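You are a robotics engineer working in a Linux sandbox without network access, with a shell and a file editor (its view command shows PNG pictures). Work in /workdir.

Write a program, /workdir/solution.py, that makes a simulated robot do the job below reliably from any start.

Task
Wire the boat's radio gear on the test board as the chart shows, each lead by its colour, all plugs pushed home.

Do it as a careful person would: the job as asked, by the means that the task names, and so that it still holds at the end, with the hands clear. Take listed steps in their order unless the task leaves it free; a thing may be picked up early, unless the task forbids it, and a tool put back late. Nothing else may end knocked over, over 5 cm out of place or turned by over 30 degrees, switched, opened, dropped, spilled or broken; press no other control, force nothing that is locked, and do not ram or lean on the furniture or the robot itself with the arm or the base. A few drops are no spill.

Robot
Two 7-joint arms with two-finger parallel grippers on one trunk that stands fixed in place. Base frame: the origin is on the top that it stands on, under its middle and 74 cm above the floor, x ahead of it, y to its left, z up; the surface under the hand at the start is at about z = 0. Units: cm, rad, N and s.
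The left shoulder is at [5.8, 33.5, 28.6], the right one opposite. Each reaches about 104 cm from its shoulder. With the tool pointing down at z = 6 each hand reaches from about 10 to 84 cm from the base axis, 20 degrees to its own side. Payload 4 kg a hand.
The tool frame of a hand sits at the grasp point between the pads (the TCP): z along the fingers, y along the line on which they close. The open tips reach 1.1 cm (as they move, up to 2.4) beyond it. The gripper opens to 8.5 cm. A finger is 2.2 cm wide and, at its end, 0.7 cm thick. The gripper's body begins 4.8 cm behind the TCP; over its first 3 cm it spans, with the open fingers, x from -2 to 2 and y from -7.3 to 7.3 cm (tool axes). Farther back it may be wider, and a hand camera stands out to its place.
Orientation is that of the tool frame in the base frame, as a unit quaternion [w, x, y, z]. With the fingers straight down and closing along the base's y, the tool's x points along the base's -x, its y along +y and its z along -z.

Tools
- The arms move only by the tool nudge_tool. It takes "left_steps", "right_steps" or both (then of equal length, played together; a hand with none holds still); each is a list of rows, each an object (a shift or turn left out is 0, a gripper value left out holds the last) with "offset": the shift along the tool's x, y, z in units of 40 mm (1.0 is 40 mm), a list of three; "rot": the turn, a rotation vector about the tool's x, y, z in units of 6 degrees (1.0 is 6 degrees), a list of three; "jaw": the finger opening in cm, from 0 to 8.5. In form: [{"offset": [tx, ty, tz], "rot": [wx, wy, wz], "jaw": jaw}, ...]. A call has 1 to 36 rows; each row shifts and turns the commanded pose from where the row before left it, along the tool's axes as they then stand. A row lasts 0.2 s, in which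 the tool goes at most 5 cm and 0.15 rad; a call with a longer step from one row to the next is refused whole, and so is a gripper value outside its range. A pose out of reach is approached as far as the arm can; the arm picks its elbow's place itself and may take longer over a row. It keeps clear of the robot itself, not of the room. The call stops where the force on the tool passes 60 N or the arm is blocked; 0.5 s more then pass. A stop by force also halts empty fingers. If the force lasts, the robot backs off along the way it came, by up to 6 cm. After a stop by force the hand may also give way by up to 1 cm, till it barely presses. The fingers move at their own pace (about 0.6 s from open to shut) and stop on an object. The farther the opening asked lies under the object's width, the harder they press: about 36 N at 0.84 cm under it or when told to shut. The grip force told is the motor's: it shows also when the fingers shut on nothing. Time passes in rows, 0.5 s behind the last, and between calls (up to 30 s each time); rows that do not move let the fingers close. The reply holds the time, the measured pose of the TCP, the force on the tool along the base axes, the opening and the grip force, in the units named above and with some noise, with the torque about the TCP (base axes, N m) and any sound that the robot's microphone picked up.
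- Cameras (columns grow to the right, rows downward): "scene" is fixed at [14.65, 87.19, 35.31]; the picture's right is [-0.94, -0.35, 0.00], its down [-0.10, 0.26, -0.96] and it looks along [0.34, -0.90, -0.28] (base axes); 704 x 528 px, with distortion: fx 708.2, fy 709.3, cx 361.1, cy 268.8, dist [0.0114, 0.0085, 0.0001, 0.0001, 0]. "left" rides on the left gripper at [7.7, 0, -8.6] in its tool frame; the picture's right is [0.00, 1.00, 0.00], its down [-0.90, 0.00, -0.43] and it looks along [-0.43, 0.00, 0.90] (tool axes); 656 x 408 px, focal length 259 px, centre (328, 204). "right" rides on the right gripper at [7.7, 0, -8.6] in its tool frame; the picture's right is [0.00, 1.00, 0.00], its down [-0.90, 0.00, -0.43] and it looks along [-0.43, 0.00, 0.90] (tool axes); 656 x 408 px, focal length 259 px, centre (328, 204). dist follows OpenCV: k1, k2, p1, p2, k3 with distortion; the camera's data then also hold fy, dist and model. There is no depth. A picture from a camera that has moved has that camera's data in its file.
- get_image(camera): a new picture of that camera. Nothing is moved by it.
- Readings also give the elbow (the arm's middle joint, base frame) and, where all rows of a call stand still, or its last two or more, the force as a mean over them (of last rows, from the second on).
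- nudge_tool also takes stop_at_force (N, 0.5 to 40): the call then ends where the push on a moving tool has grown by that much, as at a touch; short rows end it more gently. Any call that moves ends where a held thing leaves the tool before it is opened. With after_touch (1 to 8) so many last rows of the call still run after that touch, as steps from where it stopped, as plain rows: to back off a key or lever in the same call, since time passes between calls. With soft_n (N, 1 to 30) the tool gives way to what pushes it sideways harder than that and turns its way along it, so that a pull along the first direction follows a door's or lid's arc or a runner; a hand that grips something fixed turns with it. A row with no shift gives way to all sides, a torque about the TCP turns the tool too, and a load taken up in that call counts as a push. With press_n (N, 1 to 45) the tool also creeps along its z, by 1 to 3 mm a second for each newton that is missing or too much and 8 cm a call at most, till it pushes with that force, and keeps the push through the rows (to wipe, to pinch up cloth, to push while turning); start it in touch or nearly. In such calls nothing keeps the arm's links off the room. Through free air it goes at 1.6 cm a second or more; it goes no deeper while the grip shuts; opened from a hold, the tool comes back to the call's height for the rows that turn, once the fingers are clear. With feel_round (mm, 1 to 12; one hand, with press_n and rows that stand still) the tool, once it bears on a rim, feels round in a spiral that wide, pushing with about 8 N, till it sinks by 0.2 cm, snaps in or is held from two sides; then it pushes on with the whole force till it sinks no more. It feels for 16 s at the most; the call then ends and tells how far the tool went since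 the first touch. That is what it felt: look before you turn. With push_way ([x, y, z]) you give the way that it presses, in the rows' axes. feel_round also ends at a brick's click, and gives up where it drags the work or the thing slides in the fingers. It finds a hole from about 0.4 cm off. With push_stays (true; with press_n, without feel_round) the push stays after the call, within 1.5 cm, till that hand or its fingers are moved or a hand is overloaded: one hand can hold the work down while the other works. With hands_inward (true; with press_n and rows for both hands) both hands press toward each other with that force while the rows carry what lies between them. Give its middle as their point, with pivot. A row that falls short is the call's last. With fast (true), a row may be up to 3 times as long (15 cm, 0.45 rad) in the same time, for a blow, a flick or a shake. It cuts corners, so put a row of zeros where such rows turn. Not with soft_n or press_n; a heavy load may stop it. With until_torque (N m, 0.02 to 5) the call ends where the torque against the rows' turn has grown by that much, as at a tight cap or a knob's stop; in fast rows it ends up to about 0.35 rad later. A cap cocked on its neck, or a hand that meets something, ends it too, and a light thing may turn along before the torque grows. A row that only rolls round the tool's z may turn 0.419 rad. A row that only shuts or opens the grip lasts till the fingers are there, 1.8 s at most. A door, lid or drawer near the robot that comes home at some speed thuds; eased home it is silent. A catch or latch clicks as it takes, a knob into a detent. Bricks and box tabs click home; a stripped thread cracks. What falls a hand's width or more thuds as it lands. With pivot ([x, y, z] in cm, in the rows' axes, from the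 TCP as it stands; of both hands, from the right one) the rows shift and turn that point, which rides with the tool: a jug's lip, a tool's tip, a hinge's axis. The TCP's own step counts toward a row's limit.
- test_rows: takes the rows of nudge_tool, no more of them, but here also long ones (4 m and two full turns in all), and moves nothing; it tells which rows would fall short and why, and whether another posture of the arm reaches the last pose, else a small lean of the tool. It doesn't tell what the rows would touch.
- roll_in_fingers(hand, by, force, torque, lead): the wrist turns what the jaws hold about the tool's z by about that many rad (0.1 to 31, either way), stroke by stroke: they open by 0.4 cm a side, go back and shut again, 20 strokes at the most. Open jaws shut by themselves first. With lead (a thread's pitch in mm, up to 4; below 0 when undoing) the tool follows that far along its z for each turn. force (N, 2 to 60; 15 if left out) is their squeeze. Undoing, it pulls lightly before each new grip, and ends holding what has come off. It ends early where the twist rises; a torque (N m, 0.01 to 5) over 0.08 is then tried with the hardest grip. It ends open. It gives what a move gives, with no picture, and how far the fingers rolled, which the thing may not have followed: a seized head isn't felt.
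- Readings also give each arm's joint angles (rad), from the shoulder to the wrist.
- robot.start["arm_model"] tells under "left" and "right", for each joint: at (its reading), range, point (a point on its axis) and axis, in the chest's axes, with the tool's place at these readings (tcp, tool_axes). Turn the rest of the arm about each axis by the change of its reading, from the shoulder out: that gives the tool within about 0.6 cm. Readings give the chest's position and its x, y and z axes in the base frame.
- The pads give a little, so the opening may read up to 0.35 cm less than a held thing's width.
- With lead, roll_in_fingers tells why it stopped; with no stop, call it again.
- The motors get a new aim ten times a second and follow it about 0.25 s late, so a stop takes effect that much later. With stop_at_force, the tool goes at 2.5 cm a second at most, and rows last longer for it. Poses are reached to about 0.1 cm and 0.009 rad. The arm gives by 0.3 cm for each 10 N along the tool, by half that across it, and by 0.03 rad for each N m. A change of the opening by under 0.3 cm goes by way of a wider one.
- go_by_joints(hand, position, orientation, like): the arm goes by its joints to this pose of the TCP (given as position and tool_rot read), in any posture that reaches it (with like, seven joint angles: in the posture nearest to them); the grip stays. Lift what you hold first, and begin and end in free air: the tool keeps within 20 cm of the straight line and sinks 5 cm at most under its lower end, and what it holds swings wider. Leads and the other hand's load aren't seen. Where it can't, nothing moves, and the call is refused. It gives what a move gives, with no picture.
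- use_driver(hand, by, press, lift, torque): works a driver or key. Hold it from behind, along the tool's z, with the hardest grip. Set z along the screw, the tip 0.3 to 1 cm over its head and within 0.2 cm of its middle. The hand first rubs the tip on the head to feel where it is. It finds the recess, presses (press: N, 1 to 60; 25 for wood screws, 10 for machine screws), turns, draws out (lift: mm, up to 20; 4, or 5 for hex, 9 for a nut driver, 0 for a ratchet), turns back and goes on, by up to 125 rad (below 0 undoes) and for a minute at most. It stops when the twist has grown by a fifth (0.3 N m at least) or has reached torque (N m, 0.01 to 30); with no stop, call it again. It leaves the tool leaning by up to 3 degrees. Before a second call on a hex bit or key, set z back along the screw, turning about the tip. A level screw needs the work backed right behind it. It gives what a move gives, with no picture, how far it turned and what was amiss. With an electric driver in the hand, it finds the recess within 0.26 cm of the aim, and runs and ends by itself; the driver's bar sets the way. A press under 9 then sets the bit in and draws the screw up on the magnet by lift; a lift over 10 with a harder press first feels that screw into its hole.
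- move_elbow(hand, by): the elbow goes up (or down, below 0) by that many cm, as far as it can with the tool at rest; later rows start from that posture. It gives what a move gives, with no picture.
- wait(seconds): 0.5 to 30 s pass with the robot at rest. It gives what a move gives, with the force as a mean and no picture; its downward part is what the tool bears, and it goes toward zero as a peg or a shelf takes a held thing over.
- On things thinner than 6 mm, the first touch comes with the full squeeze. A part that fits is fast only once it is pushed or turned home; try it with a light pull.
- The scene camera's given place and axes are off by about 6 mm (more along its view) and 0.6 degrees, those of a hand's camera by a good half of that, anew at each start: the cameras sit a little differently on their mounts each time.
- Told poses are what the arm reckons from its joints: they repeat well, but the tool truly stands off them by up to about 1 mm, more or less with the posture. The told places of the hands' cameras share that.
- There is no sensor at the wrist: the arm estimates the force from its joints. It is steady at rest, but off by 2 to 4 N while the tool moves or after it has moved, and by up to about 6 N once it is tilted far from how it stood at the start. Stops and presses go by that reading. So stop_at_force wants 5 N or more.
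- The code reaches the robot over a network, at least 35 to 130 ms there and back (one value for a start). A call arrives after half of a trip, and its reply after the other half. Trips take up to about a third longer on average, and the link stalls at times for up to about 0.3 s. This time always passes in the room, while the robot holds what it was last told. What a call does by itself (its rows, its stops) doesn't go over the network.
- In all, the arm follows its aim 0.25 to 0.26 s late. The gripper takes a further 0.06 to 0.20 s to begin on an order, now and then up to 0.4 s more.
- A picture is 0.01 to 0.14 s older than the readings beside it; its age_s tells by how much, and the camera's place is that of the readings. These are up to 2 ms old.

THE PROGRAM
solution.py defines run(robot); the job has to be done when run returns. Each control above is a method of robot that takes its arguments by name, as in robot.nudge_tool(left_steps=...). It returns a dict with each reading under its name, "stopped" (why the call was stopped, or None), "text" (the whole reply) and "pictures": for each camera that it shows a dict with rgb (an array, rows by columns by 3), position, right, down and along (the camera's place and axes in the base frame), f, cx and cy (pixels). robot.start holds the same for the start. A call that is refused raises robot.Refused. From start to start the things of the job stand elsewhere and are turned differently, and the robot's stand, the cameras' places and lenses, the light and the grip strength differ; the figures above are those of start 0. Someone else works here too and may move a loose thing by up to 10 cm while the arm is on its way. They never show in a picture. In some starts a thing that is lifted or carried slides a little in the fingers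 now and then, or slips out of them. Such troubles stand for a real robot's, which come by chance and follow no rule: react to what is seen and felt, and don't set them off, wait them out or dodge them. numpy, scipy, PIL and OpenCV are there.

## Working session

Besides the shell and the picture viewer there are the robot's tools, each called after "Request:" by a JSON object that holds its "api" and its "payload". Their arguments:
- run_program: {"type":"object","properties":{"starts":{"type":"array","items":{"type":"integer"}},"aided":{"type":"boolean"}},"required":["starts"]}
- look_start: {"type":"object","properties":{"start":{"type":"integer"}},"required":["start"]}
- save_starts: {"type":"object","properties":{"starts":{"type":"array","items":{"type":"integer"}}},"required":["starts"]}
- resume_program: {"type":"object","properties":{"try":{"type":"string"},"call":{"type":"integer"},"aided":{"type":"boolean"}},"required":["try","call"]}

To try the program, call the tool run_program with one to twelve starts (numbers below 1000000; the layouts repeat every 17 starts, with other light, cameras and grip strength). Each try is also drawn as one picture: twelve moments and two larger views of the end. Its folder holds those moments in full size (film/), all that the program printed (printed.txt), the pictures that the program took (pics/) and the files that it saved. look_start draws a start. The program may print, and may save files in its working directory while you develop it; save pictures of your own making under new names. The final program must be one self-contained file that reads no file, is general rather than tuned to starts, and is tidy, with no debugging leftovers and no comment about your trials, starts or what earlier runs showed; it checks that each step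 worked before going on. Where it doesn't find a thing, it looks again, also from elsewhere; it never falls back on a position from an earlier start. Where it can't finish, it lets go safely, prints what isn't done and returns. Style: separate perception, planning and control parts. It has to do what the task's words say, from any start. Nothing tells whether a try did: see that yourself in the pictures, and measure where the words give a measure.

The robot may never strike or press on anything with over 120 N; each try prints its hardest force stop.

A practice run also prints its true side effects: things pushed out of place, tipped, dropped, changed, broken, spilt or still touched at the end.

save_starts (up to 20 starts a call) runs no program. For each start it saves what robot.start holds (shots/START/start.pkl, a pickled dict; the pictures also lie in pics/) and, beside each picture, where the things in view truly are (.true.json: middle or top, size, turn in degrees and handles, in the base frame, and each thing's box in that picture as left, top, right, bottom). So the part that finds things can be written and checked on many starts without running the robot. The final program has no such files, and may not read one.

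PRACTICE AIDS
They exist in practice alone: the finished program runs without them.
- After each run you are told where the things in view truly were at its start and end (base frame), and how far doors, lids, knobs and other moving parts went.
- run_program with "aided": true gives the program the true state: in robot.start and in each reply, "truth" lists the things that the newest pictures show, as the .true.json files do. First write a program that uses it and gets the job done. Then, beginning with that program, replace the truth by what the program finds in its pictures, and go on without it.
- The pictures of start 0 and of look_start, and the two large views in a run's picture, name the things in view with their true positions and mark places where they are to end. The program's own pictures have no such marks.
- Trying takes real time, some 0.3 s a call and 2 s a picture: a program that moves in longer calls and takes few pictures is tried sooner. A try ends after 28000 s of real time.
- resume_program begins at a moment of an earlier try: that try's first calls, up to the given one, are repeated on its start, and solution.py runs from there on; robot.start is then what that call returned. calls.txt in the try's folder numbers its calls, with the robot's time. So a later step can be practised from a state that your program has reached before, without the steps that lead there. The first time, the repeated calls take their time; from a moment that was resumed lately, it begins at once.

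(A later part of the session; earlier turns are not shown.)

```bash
def next_step(stages, setbacks):
    """The (plug, socket) that begins the order in which the fewest plugs get buried."""
    @functools.cache
    def burial(plug, stage):
        middle = plug.pose.place
        cost = ramp(np.linalg.norm(stage.cord - middle[:2], axis=1).min(initial=9), 3.5, 1.5)
        for seat in stage.seats:
            x, y, _ = seat.local(middle)
            cost += 4 * ramp(x, -7.5, -4.5) * ramp(abs(y), 3.6, 2.6)
        return cost

    @functools.cache
    def best(state):
        options = []
        for index, stage in enumerate(state):
            others = state[:index] + state[index + 1:]
            half_done = sum(len(other.seats) == 1 for other in others)
            for plug, socket, cost, after in stage.steps:
                cost += 0.03 * half_done + sum(burial(plug, other) for other in others)
                if state == stages:
                    cost += setbacks(plug, socket)
                options.append((cost + best(state[:index] + (after,) + state[index + 1:])[0], plug, socket))
        return min(options, key=lambda option: option[0], default=(0.0, None, None))

    note("order cost", best(stages)[0])  # DEV
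    return best(stages)[1:]


# ======================================================================================
# Planning: how to take a plug and where to lay it down
# ======================================================================================

GRIP_BEHIND_MIDDLE = 0.3
GRIP_DEPTHS = (0.55, 0.2)                       # of the finger tips under the plug's axis


def grip_pose(plug, reverse, lean, depth=GRIP_DEPTHS[0]):
    """The hand's pose for holding a plug by its sides, with the finger tips off the table."""
    yaw, pitch, _ = plug.pose.angles
    pitch = 0 if abs(pitch) < 2.5 else np.clip(pitch, -25, 20)
    hand = (pose(plug.pose([-GRIP_BEHIND_MIDDLE, 0, 0]), yaw, pitch) @ pose(yaw=180 * reverse, pitch=lean)
            @ pose([0, 0, FINGER_REACH - depth]))
    lowest = hand(lattice((-FINGER_HALF_WIDTH, FINGER_HALF_WIDTH), [0], [-FINGER_REACH]))[..., 2].min()
    return hand.shifted([0, 0, max(0.0, 0.12 - lowest)])


def hits_gear(hand, board, seats):
    """Whether the fingers, ajar, would meet the units or a plug that is seated in them."""
    half = JAW_AJAR / 2
    fingers = hand(lattice((-FINGER_HALF_WIDTH, 0, FINGER_HALF_WIDTH),
                           (-half - 1.3, -half - 0.6, -half, half, half + 0.6, half + 1.3),
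                           np.arange(-FINGER_REACH, 3, 0.6)).reshape(-1, 3))
    if np.any((board.local(fingers)[:, 0] > -0.15) & (fingers[:, 2] < 5)):
        return True
    return any((abs(seat.local(fingers) + [0.5, 0, 0]) < [1.85, 0.75, 0.8]).all(axis=1).any() for seat in seats)


def plan_approach(plug, reverse, lean, clutter, board, seats):
    """Hand poses that lead down to a grip on the plug, and their cost; None if the gear is in the way.

    Where something lies over or against the plug, the fingers come down at a free spot nearby and
    brush it aside: along the plug at gripping height, or across it just over its top.
    """
    points, layers = clutter
    x, y, z = plug.pose.local(points).T
    own = np.isin(layers, (COLOURS.index(plug.colour), BLACK)) & (x < 1.7) & (abs(y) < 1.0 - 0.15 * np.minimum(x + 2, 0))
    pin = (x > 1) & (x < 3) & (abs(y) < 0.4) & (z < 0.5)
    points = points[~((own & (z < 1.6)) | pin)]

    def touched(hand):
        x, y, z = hand.local(points).T
        over_tips = z + FINGER_REACH + 0.25
        return ((over_tips > 0) & (abs(x) < FINGER_HALF_WIDTH + 0.15)
                & (abs(y) < JAW_AJAR / 2 + np.where(over_tips < 0.9, 0.8, 1.4)))

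    entries = [(0, 0)] + [(d, 0) for d in (-4.5, -3.5, -2.5, -1.5, 1.5, 2.5, 3.5, 4.5)]
    entries += [(0, d) for d in (-5, -4, -3, -2, -1, 1, 2, 3, 4, 5)]
    options = []
    for depth, (ahead, aside) in itertools.product(GRIP_DEPTHS, entries):
        grip = grip_pose(plug, reverse, lean, depth)
        lift = np.array([0, 0, depth + BODY[2] + 0.15 if aside else 0])
        entry = pose(yaw=plug.pose.angles[0])([ahead, aside, 0])
        sweep = [grip.shifted(lift + entry * share) for share in (1, 0.66, 0.33, 0)]
        if any(hits_gear(hand, board, seats) for hand in sweep + [grip]):
            continue
        brushed = np.any([touched(hand) for hand in sweep], axis=0)
        pressed = touched(sweep[0]) | (touched(grip) & ~brushed)
        cost = 0.05 * pressed.sum() + 0.002 * brushed.sum() + 0.1 * np.hypot(ahead, aside) + 0.3 * bool(ahead or aside)
        cost += 0.3 * (depth != GRIP_DEPTHS[0])
        options.append((cost, [sweep[0], sweep[-1], grip]))
        options[-1] += ((depth, ahead, aside, pressed.sum(), brushed.sum()),)  # DEV
    note("approach", [(round(o[0], 2), *map(float, o[2])) for o in sorted(options, key=lambda o: o[0])[:2] + options[:1]])  # DEV
    options = [o[:2] for o in options]  # DEV
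    return min(options, key=lambda option: option[0], default=None)


def resting_spots(plug, socket, anchor, clutter, board):
    """Poses on the table where a plug may be laid down facing the board, the best first."""
    points, layers = clutter
    others = points[layers != COLOURS.index(plug.colour)]
    options = []
    for x, y in itertools.product(np.arange(-20, -5, 1.5), np.arange(-15, 15.1, 1.5)):
        spot = board @ pose([x, SOCKETS[socket][0] + y, BODY[2]])
        span = 0 if anchor is None else np.linalg.norm(spot([BOOT_END, 0, 0]) - anchor([BOOT_END, 0, 0]))
        room = np.linalg.norm(spot.local(others)[:, :2] + [0.7, 0], axis=1).min(initial=4)
        cost = -room + 0.05 * abs(y) + 0.08 * abs(x + 8) + 0.5 * max(0, span - 0.7 * CORD_LENGTH[plug.colour])
        options.append((cost, spot))
    return [spot for _, spot in sorted(options, key=lambda option: option[0])]


E
cat > src/6_arm.py <<'E'
# ======================================================================================
# Control: one arm
# ======================================================================================

class Setback(Exception):
    """A step did not work out; the job goes on from a fresh look."""


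class Arm:
    """Moves one hand, and keeps its commanded pose, its readings and its camera's calibration."""

    EASY_POSTURE = [-0.9, 0.33, -1.45, 1.73, 0.34, 1.38, 2.52]      # elbow up and a little outward
    WRIST_RANGE = (26.5, 71.5)                                      # distance from the shoulder

    def __init__(self, robot, name):
        self.robot, self.name = robot, name
        self.side = 1 if name == "left" else -1
        start = robot.start
        chest = Pose(np.array(start["chest position"]), np.transpose(start["chest axes"]))
        self.shoulder = chest(start["arm_model"][name]["point"][1])
        self.reply = start
        self.aim = self.hand
        self.mount = pose()
        self.board = None                       # the board's pose as this arm reckons it

    def reading(self, what):
        return self.reply[f"{self.name}_{what}"]

    @property
    def hand(self):
        w, x, y, z = self.reading("tool_rot")
        return Pose(np.array(self.reading("position"), float),
                    Rotation.from_quat([x, y, z, w]).as_matrix() @ HAND_TO_TOOL)

    def look(self):
        picture = self.robot.get_image(camera=self.name)["pictures"][self.name]
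        record_view(self)  # DEV
        return View(picture, self.hand, self.mount)

    def yaw_of(self, hand):
        """A hand pose's yaw, counted the way round that this arm's last joint can turn."""
        return wrapped(hand.angles[0], 70 * self.side)

    def strain(self, hand):
        """Below 0 where a hand pose is within the arm's reach and twist."""
        wrist = hand(WRIST_ON_HAND) - self.shoulder
        distance = np.linalg.norm(wrist)
        twist = self.side * (np.degrees(np.arctan2(wrist[1], wrist[0])) - self.yaw_of(hand))
        return max(self.WRIST_RANGE[0] - distance, distance - self.WRIST_RANGE[1], (twist - 35) / 5)

    def _rows(self, path, pace):
        rows, last = [], self.aim
        for goal in path:
            begin = np.concatenate([last.place, [self.yaw_of(last)], last.angles[1:]])
            change = np.concatenate([goal.place, [self.yaw_of(goal)], goal.angles[1:]]) - begin
            count = int(np.ceil(max(np.linalg.norm(change[:3]) / pace, np.linalg.norm(change[3:]) / 6.5) - 1e-3))
            for k in range(1, count + 1):
                values = begin + change * k / count
                hand = pose(values[:3], *values[3:])
                step = last.inverse() @ hand
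                turn = Rotation.from_matrix(step.axes).as_rotvec(degrees=True)
                rows.append({"offset": (HAND_TO_TOOL @ step.place / 4).tolist(),
                             "rot": (HAND_TO_TOOL @ turn / 6).tolist()})
                last = hand
        return rows

    def _nudge(self, rows, **options):
        """Play rows; tells whether they all ran."""
        self.reply = self.robot.nudge_tool(**{f"{self.name}_steps": rows}, **options)
        complete = not self.reply["stopped"] and "out of reach" not in self.reply["text"]
        if not complete:
            self.aim = self.hand
        return complete

    def try_move(self, *path, pace=4.0, jaw=None, settle=0, **options):
        """Go through these hand poses at so many cm a row; tells whether the hand got there."""
        rows = self._rows(path, pace) + [{} for _ in range(settle)] or [{}]
        if jaw is not None:
            rows[0]["jaw"] = jaw
        self.aim = path[-1]
        arrived = all(self._nudge(rows[k:k + 36], **options) for k in range(0, len(rows), 36))
        error = self.aim.inverse() @ self.hand
        if settle and (np.linalg.norm(error.place) > 0.14 or abs(error.angles).max() > 0.7):
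            self.aim = self.hand
        return arrived

    def move(self, *path, **options):
        if not self.try_move(*path, **options):
            raise Setback(self.reply["stopped"] or "a pose was out of reach")

    def set_jaw(self, opening):
        self._nudge([{"jaw": opening}, {}, {}])

    def press_ahead(self, way, force, feel):
        """Push along a base direction, feeling round for the hole; tells whether a snap was heard."""
        self._nudge([{}, {}, {}], press_n=force, feel_round=feel,
                    push_way=(HAND_TO_TOOL @ (way @ self.aim.axes)).tolist())
        self.aim = self.hand
        return "snap" in str(self.reply.get("heard", ""))

    def ease_posture(self):
        """Bring the elbow up and unwind the wrist, if the joints have strayed."""
        joints = self.reading("joint angles")
        if joints[1] > 0 and abs(joints[0]) < 2 and abs(joints[4]) < 1.3 and joints[6] > 1:
            return
        easy = pose([38, 26 * self.side, 32])
        self.try_move(self.aim.at_height(32), easy, settle=1)
        try:
            self.reply = self.robot.go_by_joints(hand=self.name, position=easy.place.tolist(),
                                                 orientation=[0, 0, 1, 0], like=self.EASY_POSTURE)
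            self.aim = self.hand
        except self.robot.Refused:
            note("POSTURE refused", self.name)  # DEV
            return


E
cat > src/7_job.py <<'E'
# ======================================================================================
# Control: the job
# ======================================================================================

CARRY_HEIGHT = 7.2                              # of the TCP: the fingers pass over seated plugs
PUSH_FORCE = 22
MOST_ROUNDS = 26


class Job:
    def __init__(self, robot):
        self.robot = robot
        self.arms = [Arm(robot, "left"), Arm(robot, "right")]
        self.board = None
        self.wiring = {}                        # socket: colour of its lead
        self.seated = set()
        self.failures = []                      # (plug, socket) of the steps that went wrong
        self.survey_views = []
        self.loose = []

    # ---- getting ready

    def make_room_for(self, arm):
        for other in self.arms:
            if other is not arm:
                other.move(other.aim.at_height(max(other.aim.place[2], 18)), pose([38, 46 * other.side, 30], 25 * other.side, -10))

    def find_board(self):
        for x, y in ((33, 26), (26, 20), (38, 36), (33, 8)):
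            for arm in self.arms:
                self.make_room_for(arm)
                arm.try_move(pose([x, y * arm.side, 24]), jaw=JAW_WIDE, settle=2)
                self.board = rough_board(arm.look())
                note("rough", self.board)  # DEV
                if self.board:
                    return
        raise Setback("the test board was not found")

    def calibrate(self, arm):
        """Show the arm's camera the sockets from several sides."""
        self.make_room_for(arm)
        views = []
        for distance in (17.5, 16.5, 19.5):
            for along, yaw, pitch in ((16, 0, 12), (14, 35, 5), (8, 0, -8), (2, -30, 5), (0, 0, 18), (-7, 20, 12)):
                hand = self.board @ pose([0, along * arm.side, SOCKET_HEIGHT], yaw * arm.side, pitch)
                arm.try_move(hand @ pose(-CAMERA_ON_HAND - distance * CAMERA_AXIS), jaw=JAW_WIDE, settle=3)
                views.append(arm.look())
            result = calibrate(views, self.board)
            if result:
                arm.mount, arm.board = result
                self.board = pose(arm.board.place * [1, 1, 0], arm.board.angles[0])
                return
        raise Setback("the sockets were not found")

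    def read_chart(self):
        self.wiring = dict(zip([s for s in SOCKETS if s[1] != "CH3"], ("red", "red", "yellow", "white", "yellow", "blue", "white", "blue")))

    # ---- looking

    def survey(self, variant):
        """Look over the table with both hands, and list the plugs that lie loose."""
        back, aside, height = ((7, 12, 30), (4, 17, 26), (11, 14, 33))[variant % 3]
        for arm in sorted(self.arms, key=lambda each: each.aim.place[1] * each.side):
            arm.move(arm.aim.at_height(max(arm.aim.place[2], 14)),
                     self.board @ pose([-back, 2 + aside * arm.side, height], 0, -15), jaw=JAW_WIDE, settle=2)
        self.survey_views = [arm.look() for arm in self.arms]
        plugs = find_plugs(self.survey_views, self.board, (-33, -0.3), (-40, 46), COLOURS)
        note_plugs("survey", plugs)  # DEV
        self.loose = []
        for colour in COLOURS:
            seats = [seat_pose(self.board, socket) for socket in self.seated if self.wiring[socket] == colour]
            self.loose += [plug for plug in plugs if plug.colour == colour and
                           all(np.linalg.norm(seat.local(plug.pose.place)) > 1.5 for seat in seats)][:2 - len(seats)]

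    def side_views(self, arm, plug):
        """Two close pictures from above, from either side of a plug."""
        views = []
        for side in (arm.side, -arm.side):
            eye = self.board.local(pose(plug.pose.place, plug.pose.angles[0])([0, 6 * side, 0]))
            eye = [min(eye[0], -5.0), eye[1], 18.0]
            hands = [self.board @ pose(eye, yaw * arm.side, pitch) @ pose(-CAMERA_ON_HAND)
                     for pitch in (-20, -30, -10) for yaw in (0, -35)]
            hand = min(hands, key=lambda each: max(arm.strain(each), 0))
            arm.try_move(hand, jaw=JAW_WIDE, settle=2)
            views.append(arm.look())
        return views

    def surroundings(self, plug, reach):
        x, y, _ = self.board.local(plug.pose.place)
        return (x - reach, min(x + reach, -0.3)), (y - reach, y + reach)

    # ---- moving one plug

    def choose_grip(self, plug, socket):
        """The arm, whether it takes the plug from the pin's side, and how far it leans."""
        options = []
        for arm, reverse, lean in itertools.product(self.arms, (False, True), (0, 12, -15, -25, -35)):
            grip = grip_pose(plug, reverse, lean)
            if arm.strain(grip) < 0:
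                at_socket = seat_pose(self.board, socket) @ pose([-GRIP_BEHIND_MIDDLE, 0, 2], 0, lean)
                direct = not reverse and lean >= 0 and arm.strain(at_socket) < 0
                cost = 50 * (not direct) + 20 * reverse + abs(lean) + max(arm.strain(grip), arm.strain(at_socket)) / 2
                options.append((cost, arm, reverse, lean))
        if not options:
            raise Setback("the plug is out of reach")
        return min(options, key=lambda option: option[0])[1:]

    def pick_up(self, arm, plug, reverse, lean):
        """Measure the plug from close by and take it.  Gives its pose in the hand."""
        views = self.side_views(arm, plug)
        seats = [seat_pose(arm.board, socket) for socket in self.seated]
        nearby = [each for each in find_plugs(views, self.board, *self.surroundings(plug, 4), [plug.colour])
                  if all(np.linalg.norm(seat.local(each.pose.place)) > 1 for seat in seats)]
        note_plugs("close", nearby)  # DEV
        if not nearby:
            raise Setback("the plug is no longer where it was seen")
        plug = min(nearby, key=lambda each: np.linalg.norm(each.pose.place - plug.pose.place))
        hover = grip_pose(plug, reverse, lean)
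        hover = hover.at_height(max(CARRY_HEIGHT, hover.place[2] + 3))
        arm.move(hover, settle=2)
        views.append(arm.look())
        note("likeness", likeness(plug.colour, [plug.pose], views[-1:]))  # DEV
        if likeness(plug.colour, [plug.pose], views[-1:])[0] < 0.5:
            raise Setback("the plug has moved")
        plug, _ = fit_plug(plug, views)
        SCORES[plug] = _; note_plugs("fine", [plug])  # DEV
        clutter = find_clutter(views, self.board, *self.surroundings(plug, 8), 0.15)
        approach = plan_approach(plug, reverse, lean, clutter, arm.board, seats)
        if approach is None:
            raise Setback("there is no room for the fingers")
        path = approach[1]
        arm.move(path[0].at_height(hover.place[2]), jaw=JAW_AJAR, settle=3)
        arm.move(*path, pace=0.5, stop_at_force=12)
        arm.set_jaw(JAW_SHUT)
        if not 1.1 < arm.reading("grip_width") < 2.05:
            raise Setback("the fingers did not close on the plug")
        held = arm.hand.inverse() @ plug.pose
        return pose(held.place * [1, 0, 1], 180 * reverse, held.angles[1])

    def lay_down(self, arm, plug, held, socket):
        """Put the held plug on a free spot of the table, pointing at the board."""
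        clutter = find_clutter(self.survey_views, self.board, (-25, -1), SOCKETS[socket][0] + np.array([-20, 20]), 0.25)
        ends = [seat_pose(self.board, each) for each in self.seated if self.wiring[each] == plug.colour]
        ends += [each.pose for each in self.loose if each.colour == plug.colour and each is not plug]
        hands = [spot @ held.inverse() for spot in resting_spots(plug, socket, ends[0] if ends else None, clutter, self.board)]
        hand = min(hands, key=lambda each: max(arm.strain(each), 0))
        arm.move(arm.aim.at_height(CARRY_HEIGHT), hand.at_height(CARRY_HEIGHT), pace=2)
        arm.try_move(hand.shifted([0, 0, 0.05]), pace=0.5, stop_at_force=7)

    def insert(self, arm, colour, held, socket):
        """Bring the held plug before its socket and push it home."""
        seat = seat_pose(arm.board, socket)
        way = seat.axes[:, 0]
        home = seat @ held.inverse()
        before = home.shifted(-way * (PIN_LENGTH[colour] + 1.2))
        arm.move(arm.aim.at_height(CARRY_HEIGHT), before.at_height(CARRY_HEIGHT), pace=1.8)
        arm.move(before, pace=1, settle=2)
        arm.look()  # DEV
        note_held("front", arm, colour, held)  # DEV
        arm.move(home.shifted(-way * (PIN_LENGTH[colour] + 0.3)), pace=0.5, settle=1)
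        snapped = arm.press_ahead(way, PUSH_FORCE, 3)
        gap = -seat.local((arm.hand @ held).place)[0]
        note("INSERT", snapped, gap, seat.inverse() @ arm.hand @ held)  # DEV
        arm.look()  # DEV
        note_held("in", arm, colour, held)  # DEV
        if snapped and gap < 0.3:
            return True
        arm.move(arm.aim.shifted(-way * (PIN_LENGTH[colour] + 1.2 - gap)), pace=0.5, settle=1)
        return False

    def let_go(self, arm):
        if arm.reading("grip_width") < JAW_AJAR - 0.1:
            arm.set_jaw(max(JAW_AJAR, arm.reading("grip_width") + 0.6))
        arm.try_move(arm.aim.at_height(max(arm.aim.place[2], 10.5)), pace=1.5, settle=1)

    def connect(self, plug, socket):
        arm, reverse, lean = self.choose_grip(plug, socket)
        note("STEP", plug.colour, plug.pose, socket, arm.name, reverse, lean)  # DEV
        self.make_room_for(arm)
        try:
            held = self.pick_up(arm, plug, reverse, lean)
            arm.look()  # DEV
            note_held("shut", arm, plug.colour, held)  # DEV
            depth = arm.board.local(Plug(plug.colour, arm.hand @ held).tip)[0]
            if depth > -0.6:
                arm.move(arm.aim.shifted(-arm.board.axes[:, 0] * (depth + 1)), pace=0.5)
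            home = seat_pose(arm.board, socket) @ held.inverse()
            if not reverse and home.angles[1] > -8 and arm.strain(home) < 1 and self.insert(arm, plug.colour, held, socket):
                self.seated.add(socket)
            else:
                self.lay_down(arm, plug, held, socket)
        finally:
            self.let_go(arm)

    # ---- the whole job

    def choose_step(self):
        stages = []
        for colour in COLOURS:
            sockets = [socket for socket, wanted in self.wiring.items() if wanted == colour]
            stages.append(lead_stages(colour, [plug for plug in self.loose if plug.colour == colour],
                                      [socket for socket in sockets if socket not in self.seated],
                                      tuple(seat_pose(self.board, socket) for socket in sockets if socket in self.seated),
                                      self.board))

        def setbacks(plug, socket):
            return sum(1.0 for failed in self.failures if failed.colour == plug.colour
                       and np.linalg.norm(failed.pose.place - plug.pose.place) < 2)

        return next_step(tuple(stages), setbacks)

    def work(self):
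        for arm in self.arms:
            arm.move(pose([40, 28 * arm.side, 31]))
        for arm in self.arms:
            arm.ease_posture()
        self.find_board()
        for arm in self.arms:
            self.calibrate(arm)
        self.read_chart()
        troubles = 0
        for _ in range(MOST_ROUNDS):
            plug = None
            try:
                self.survey(troubles)
                if len(self.seated) == len(self.wiring):
                    return
                plug, socket = self.choose_step()
                if plug is None:
                    raise Setback("a plug was not found")
                self.connect(plug, socket)
            except Setback as setback:
                note("SETBACK", setback)  # DEV
                troubles += 1
                if plug:
                    self.failures.append(plug)
                if troubles > 5: return  # DEV


def run(robot):
    job = Job(robot)
    try:
        job.work()
    except Setback as setback:
        print(f"Stopped: {setback}.")
    for socket, colour in job.wiring.items():
        if socket not in job.seated:
            print(f"Not done: the {colour} lead is not home in {' '.join(socket)}.")
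E
cat > dev.py <<'E'


# ---------------- development wrapper
import pickle, time, traceback
_LOG = open("log.txt", "w"); _CALLS = open("moves.txt", "w"); _VIEWS = []; _STATE = {"truth": None, "n": 0, "t": 0}; SCORES = {}
def _fmt(a):
    if isinstance(a, Pose): return "<%.2f %.2f %.2f|%.1f %.1f %.1f>" % (*a.place, *a.angles)
    if isinstance(a, np.ndarray): return "[" + " ".join("%.2f" % v for v in a.ravel()) + "]"
    if isinstance(a, (float, np.floating)): return "%.2f" % a
    return str(a)
def note(*a): print("c%d v%d t%d" % (_STATE["n"], len(_VIEWS) - 1, _STATE["t"]), *map(_fmt, a), file=_LOG, flush=True)
def _true(colour, p):
    T = [t for t in _STATE["truth"] or [] if t["name"] == colour + " plug"]
    if not T: return None
    c = p([0.2 if colour in ("white", "blue") else 0, 0, 0])
    t = min(T, key=lambda t: np.linalg.norm(c - t["centre"]))
    return c - t["centre"], wrapped(t["yaw"] + 90), 90 - t["tilt"]
def note_plugs(tag, plugs):
    for p in plugs: note("  ", tag, p.colour, p.pose, SCORES.get(p), "err", *(_true(p.colour, p.pose) or ()))
def note_held(tag, arm, colour, held):
    _VIEWS[-1].update(tag=tag, colour=colour, held=(held.place, held.axes))
    note("  ", tag, held, arm.reading("grip_width"), "world", arm.hand @ held, "err", *(_true(colour, arm.hand @ held) or ()))
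def record_view(arm):
    _VIEWS.append(dict(cam=arm.name, hand=(arm.hand.place, arm.hand.axes), mount=(arm.mount.place, arm.mount.axes), truth=_STATE["truth"], call=_STATE["n"], width=arm.reading("grip_width"), board=arm.board and (arm.board.place, arm.board.axes)))
class _Spy:
    def __init__(s, r): s.r = r; s.start = r.start; s.Refused = r.Refused
    def __getattr__(s, name):
        def call(**k):
            _STATE["n"] += 1
            L = getattr(s.r, name)(**k)
            _STATE["truth"] = L.get("truth"); _STATE["t"] = L.get("time", _STATE["t"])
            h = k.get("hand") or ("left" if "left_steps" in k else "right")
            if h + "_position" in L:
                w, x, y, z = L[h + "_tool_rot"]
                p = Pose(np.array(L[h + "_position"]), Rotation.from_quat([x, y, z, w]).as_matrix() @ HAND_TO_TOOL)
                extra = [l for l in L["text"].split("\n") if not l.startswith(("left_", "right_", "time", "chest", "stops so far")) and "allow a turn" not in l]
                print(_STATE["n"], L["time"], name[:5], h[0], _fmt(p), "F", L[h + "_wrist_force"], L[h + "_grip_width"], L[h + "_grasp_force"], "J", _fmt(np.array(L[h + "_joint angles"])), *extra, file=_CALLS, flush=True)
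                odd = [l for l in extra if "since the first touch" not in l and l != "heard: snap" and "it sank" not in l]
                if odd: note("EVENT", h, *[l[:130] for l in odd])
            return L
        return call
_run = run
def run(robot):
    t = time.time()
    try: _run(_Spy(robot))
    except Exception: note("CRASH", traceback.format_exc()); print("CRASH")
    note("END real", time.time() - t, "cpu", time.process_time())
    pickle.dump(_VIEWS, open("dev.pkl", "wb"))
E
cat > build.py <<'E'
import glob,sys
s=''.join(open(f).read() for f in sorted(glob.glob('/workdir/src/*.py')))
if 'final' in sys.argv: s=''.join(l for l in s.splitlines(True) if not l.rstrip().endswith('# DEV'))
else: s+=open('/workdir/dev.py').read()
open('/workdir/solution.py','w').write(s); compile(s,'s','exec'); print(len(s.splitlines()),'lines')
E
cat > off.py <<'E'
"""offline access to the program's parts and to recorded runs"""
import glob,json,pickle
from mont import grid,save,load
_s=''.join(open(f).read() for f in sorted(glob.glob('/workdir/src/*.py')))+open('/workdir/dev.py').read().replace('open("log.txt", "w")','__import__("sys").stdout').replace('open("moves.txt", "w")','None')
exec(compile(_s,'solution.py','exec'))
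np.set_printoptions(precision=2,suppress=True,linewidth=160)
class Run:
    def __init__(s,name):
        s.dir='/workdir/runs/'+name; s.meta=pickle.load(open(s.dir+'/dev.pkl','rb'))
        s.files=[f for f in sorted(glob.glob(s.dir+'/pics/*.png'),key=lambda f:int(f.split('/')[-1].split('_')[0])) if '/000_' not in f]
        assert len(s.files)==len(s.meta),(len(s.files),len(s.meta))
    def rgb(s,i): return cv2.imread(s.files[i])[...,::-1]
    def view(s,i):
        p=json.load(open(s.files[i][:-3]+'json')); p['rgb']=s.rgb(i); m=s.meta[i]
        return View(p,Pose(*m['hand']),Pose(*m['mount']))
    def board(s,i=-1): return Pose(*s.meta[i]['board'])
def vis(v):
    c=np.dstack([v.layer(k) for k in range(5)])
    return np.clip(c@(np.array([[255,0,0],[255,255,0],[255,255,255],[0,80,255],[0,0,0]])-90)+90*(0.6+0.4*v.layer(7)[...,None]),0,255).astype(np.uint8)
E
python3 build.py; cat > t.py <<'E'
from off import *
import time
def mk(p,L,h,m=pose()):
    w,x,y,z=L[h+'_tool_rot']; return View(p,Pose(np.array(L[h+'_position']),Rotation.from_quat([x,y,z,w]).as_matrix()@HAND_TO_TOOL),m)
for i in range(0,20):
    d=load(i); v=mk(d['pictures']['left'],d,'left'); note(i,rough_board(v))
M=pickle.load(open('M.pkl','rb'))
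S=pickle.load(open('runs/003_start34/shots.pkl','rb'))
V=[mk(s,s['last'],'right') for s in S if s['cam']=='right'][:6]
t=time.time(); calibrate(V,pose([45,2.5,0],1)); print(time.time()-t,M[34,'right'])
S=pickle.load(open('runs/002_start0/shots.pkl','rb'))
V=[mk(s,s['last'],'right',small_move(M[0,'right'])) for s in S if s['cam']=='right']
import off
off._STATE['truth']=S[0]['reply']['truth']; B=pose([44.5,2,0])
d=load(0); v=mk(d['pictures']['left'],d,'left',small_move(M[0,'left']))
t=time.time(); P=find_plugs([V[0],v],B,(-33,-.3),(-40,46),COLOURS); print(time.time()-t); note_plugs('s',P)
t=time.time(); Q=find_plugs(V[3:6],B,(-15,-.3),(0,30),COLOURS); print(time.time()-t); note_plugs('c',Q)
t=time.time(); cl=find_clutter(V[3:6],B,(-14,-.3),(8,24),.15); print(time.time()-t,len(cl[0]))
t=time.time(); plan_approach(Q[0],False,0,cl,B,[]); print(time.time()-t)
j=Job.__new__(Job); j.read_chart(); j.board=B; j.loose=P; j.seated=set(); j.failures=[]
t=time.time(); p,s=j.choose_step(); note(p.colour,p.pose,s,time.time()-t)
save('v/h.png',grid([V[4].rgb.astype(np.uint8)[::-1,::-1],vis(V[4])[::-1,::-1]],2))
E
python3 t.py
```

```text
1026 lines
c0 v-1 t0 0 <44.60 1.77 0.00|0.0 -0.0 0.0>
c0 v-1 t0 1 <44.70 2.22 0.00|0.0 -0.0 0.0>
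c0 v-1 t0 2 <44.72 -7.48 0.00|0.0 -0.0 0.0>
c0 v-1 t0 3 <44.65 7.45 0.00|-1.0 -0.0 0.0>
c0 v-1 t0 4 <44.93 1.48 0.00|0.0 -0.0 0.0>
c0 v-1 t0 5 <39.58 6.61 0.00|0.0 -0.0 0.0>
c0 v-1 t0 6 <39.82 -3.30 0.00|0.0 -0.0 0.0>
c0 v-1 t0 7 <44.97 1.69 0.00|-1.0 -0.0 0.0>
c0 v-1 t0 8 <45.27 2.97 0.00|0.0 -0.0 0.0>
c0 v-1 t0 9 <38.84 -8.04 0.00|0.0 -0.0 0.0>
c0 v-1 t0 10 <45.25 -3.16 0.00|0.5 -0.0 0.0>
c0 v-1 t0 11 <39.95 1.22 0.00|0.0 -0.0 0.0>
c0 v-1 t0 12 <44.61 -7.39 0.00|0.0 -0.0 0.0>
c0 v-1 t0 13 <45.57 -7.70 0.00|1.0 -0.0 0.0>
c0 v-1 t0 14 <44.75 2.08 0.00|0.0 -0.0 0.0>
c0 v-1 t0 15 <45.29 0.86 0.00|1.0 -0.0 0.0>
c0 v-1 t0 16 <45.57 1.96 0.00|1.5 -0.0 0.0>
c0 v-1 t0 17 <45.65 1.90 0.00|0.5 -0.0 0.0>
c0 v-1 t0 18 <44.20 1.94 0.00|0.0 -0.0 0.0>
c0 v-1 t0 19 <44.68 -7.94 0.00|0.0 -0.0 0.0>
c0 v-1 t0 calibrate 22 22 6 0.14 [-0.03 -0.37 0.64] [-0.17 0.24 -0.61] <44.52 2.01 0.01|0.1 0.0 -0.1>
0.4603853225708008 [-0.03 -0.42  0.64 -0.01  0.   -0.01  0.  ]
0.43608784675598145
c0 v-1 t0    s white <31.17 2.97 0.77|12.1 0.6 0.2> 2.71 err [-0.13 -0.09 0.08] 12.00 0
c0 v-1 t0    s white <32.91 -8.51 0.85|13.8 -1.2 -2.3> 2.68 err [-0.09 -0.06 0.15] 15.00 2
c0 v-1 t0    s blue <29.34 -21.49 0.88|-35.6 -0.7 -5.9> 2.68 err [-0.10 -0.00 0.18] -33.00 0
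c0 v-1 t0    s yellow <34.28 24.93 0.89|-7.8 -3.6 -4.2> 2.64 err [-0.12 -0.07 0.19] -9.00 0
c0 v-1 t0    s yellow <35.72 33.88 0.74|-7.7 -2.3 4.2> 2.64 err [-0.18 -0.02 0.04] -9.00 0
c0 v-1 t0    s red <38.76 10.14 0.85|4.3 -0.9 -2.3> 2.64 err [-0.14 -0.06 0.15] 4.00 0
c0 v-1 t0    s red <38.17 19.08 0.32|3.6 -8.0 3.0> 2.25 err [-0.03 -0.12 -0.38] 4.00 0
c0 v-1 t0    s blue <33.86 -14.53 0.75|-38.8 -5.4 -3.7> 2.13 err [-0.09 -0.06 0.04] -33.00 0
c0 v-1 t0    s white <29.49 -9.11 0.43|-178.3 8.4 -23.8> 1.47 err [-3.91 -0.71 -0.24] 15.00 2
c0 v-1 t0    s yellow <32.10 34.12 0.23|165.0 -25.9 -17.7> 1.32 err [-3.80 0.22 -0.47] -9.00 0
c0 v-1 t0    s red <43.98 15.82 6.14|91.5 4.4 -14.2> 1.30 err [5.78 -3.38 5.44] 4.00 0
c0 v-1 t0    s red <44.95 13.44 3.06|-90.4 -9.4 11.1> 1.26 err [6.05 3.24 2.36] 4.00 0
0.266740083694458
c0 v-1 t0    c red <38.79 10.19 0.68|4.1 1.4 0.9> 2.75 err [-0.11 -0.01 -0.02] 4.00 0
c0 v-1 t0    c red <38.17 19.17 0.66|4.3 1.3 2.7> 2.75 err [-0.03 -0.03 -0.04] 4.00 0
c0 v-1 t0    c yellow <34.32 25.02 0.62|-9.1 0.5 6.4> 2.45 err [-0.08 0.02 -0.08] -9.00 0
c0 v-1 t0    c yellow <35.67 33.25 1.36|-8.7 0.2 13.9> 2.10 err [-0.23 -0.65 0.66] -9.00 0
c0 v-1 t0    c yellow <32.19 32.53 1.85|-140.6 34.6 28.8> 1.36 err [-3.71 -1.37 1.15] -9.00 0
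0.11726236343383789 1801
c0 v-1 t0 approach [(np.float64(0.0), 0.55, 0.0, 0.0, 0.0, 0.0), (np.float64(0.3), 0.2, 0.0, 0.0, 0.0, 0.0), (np.float64(0.0), 0.55, 0.0, 0.0, 0.0, 0.0)]
0.018986225128173828
c0 v-1 t0 order cost 0.12
c0 v-1 t0 red <38.76 10.14 0.85|4.3 -0.9 -2.3> ('CONTROLLER', 'BATT') 0.22
```

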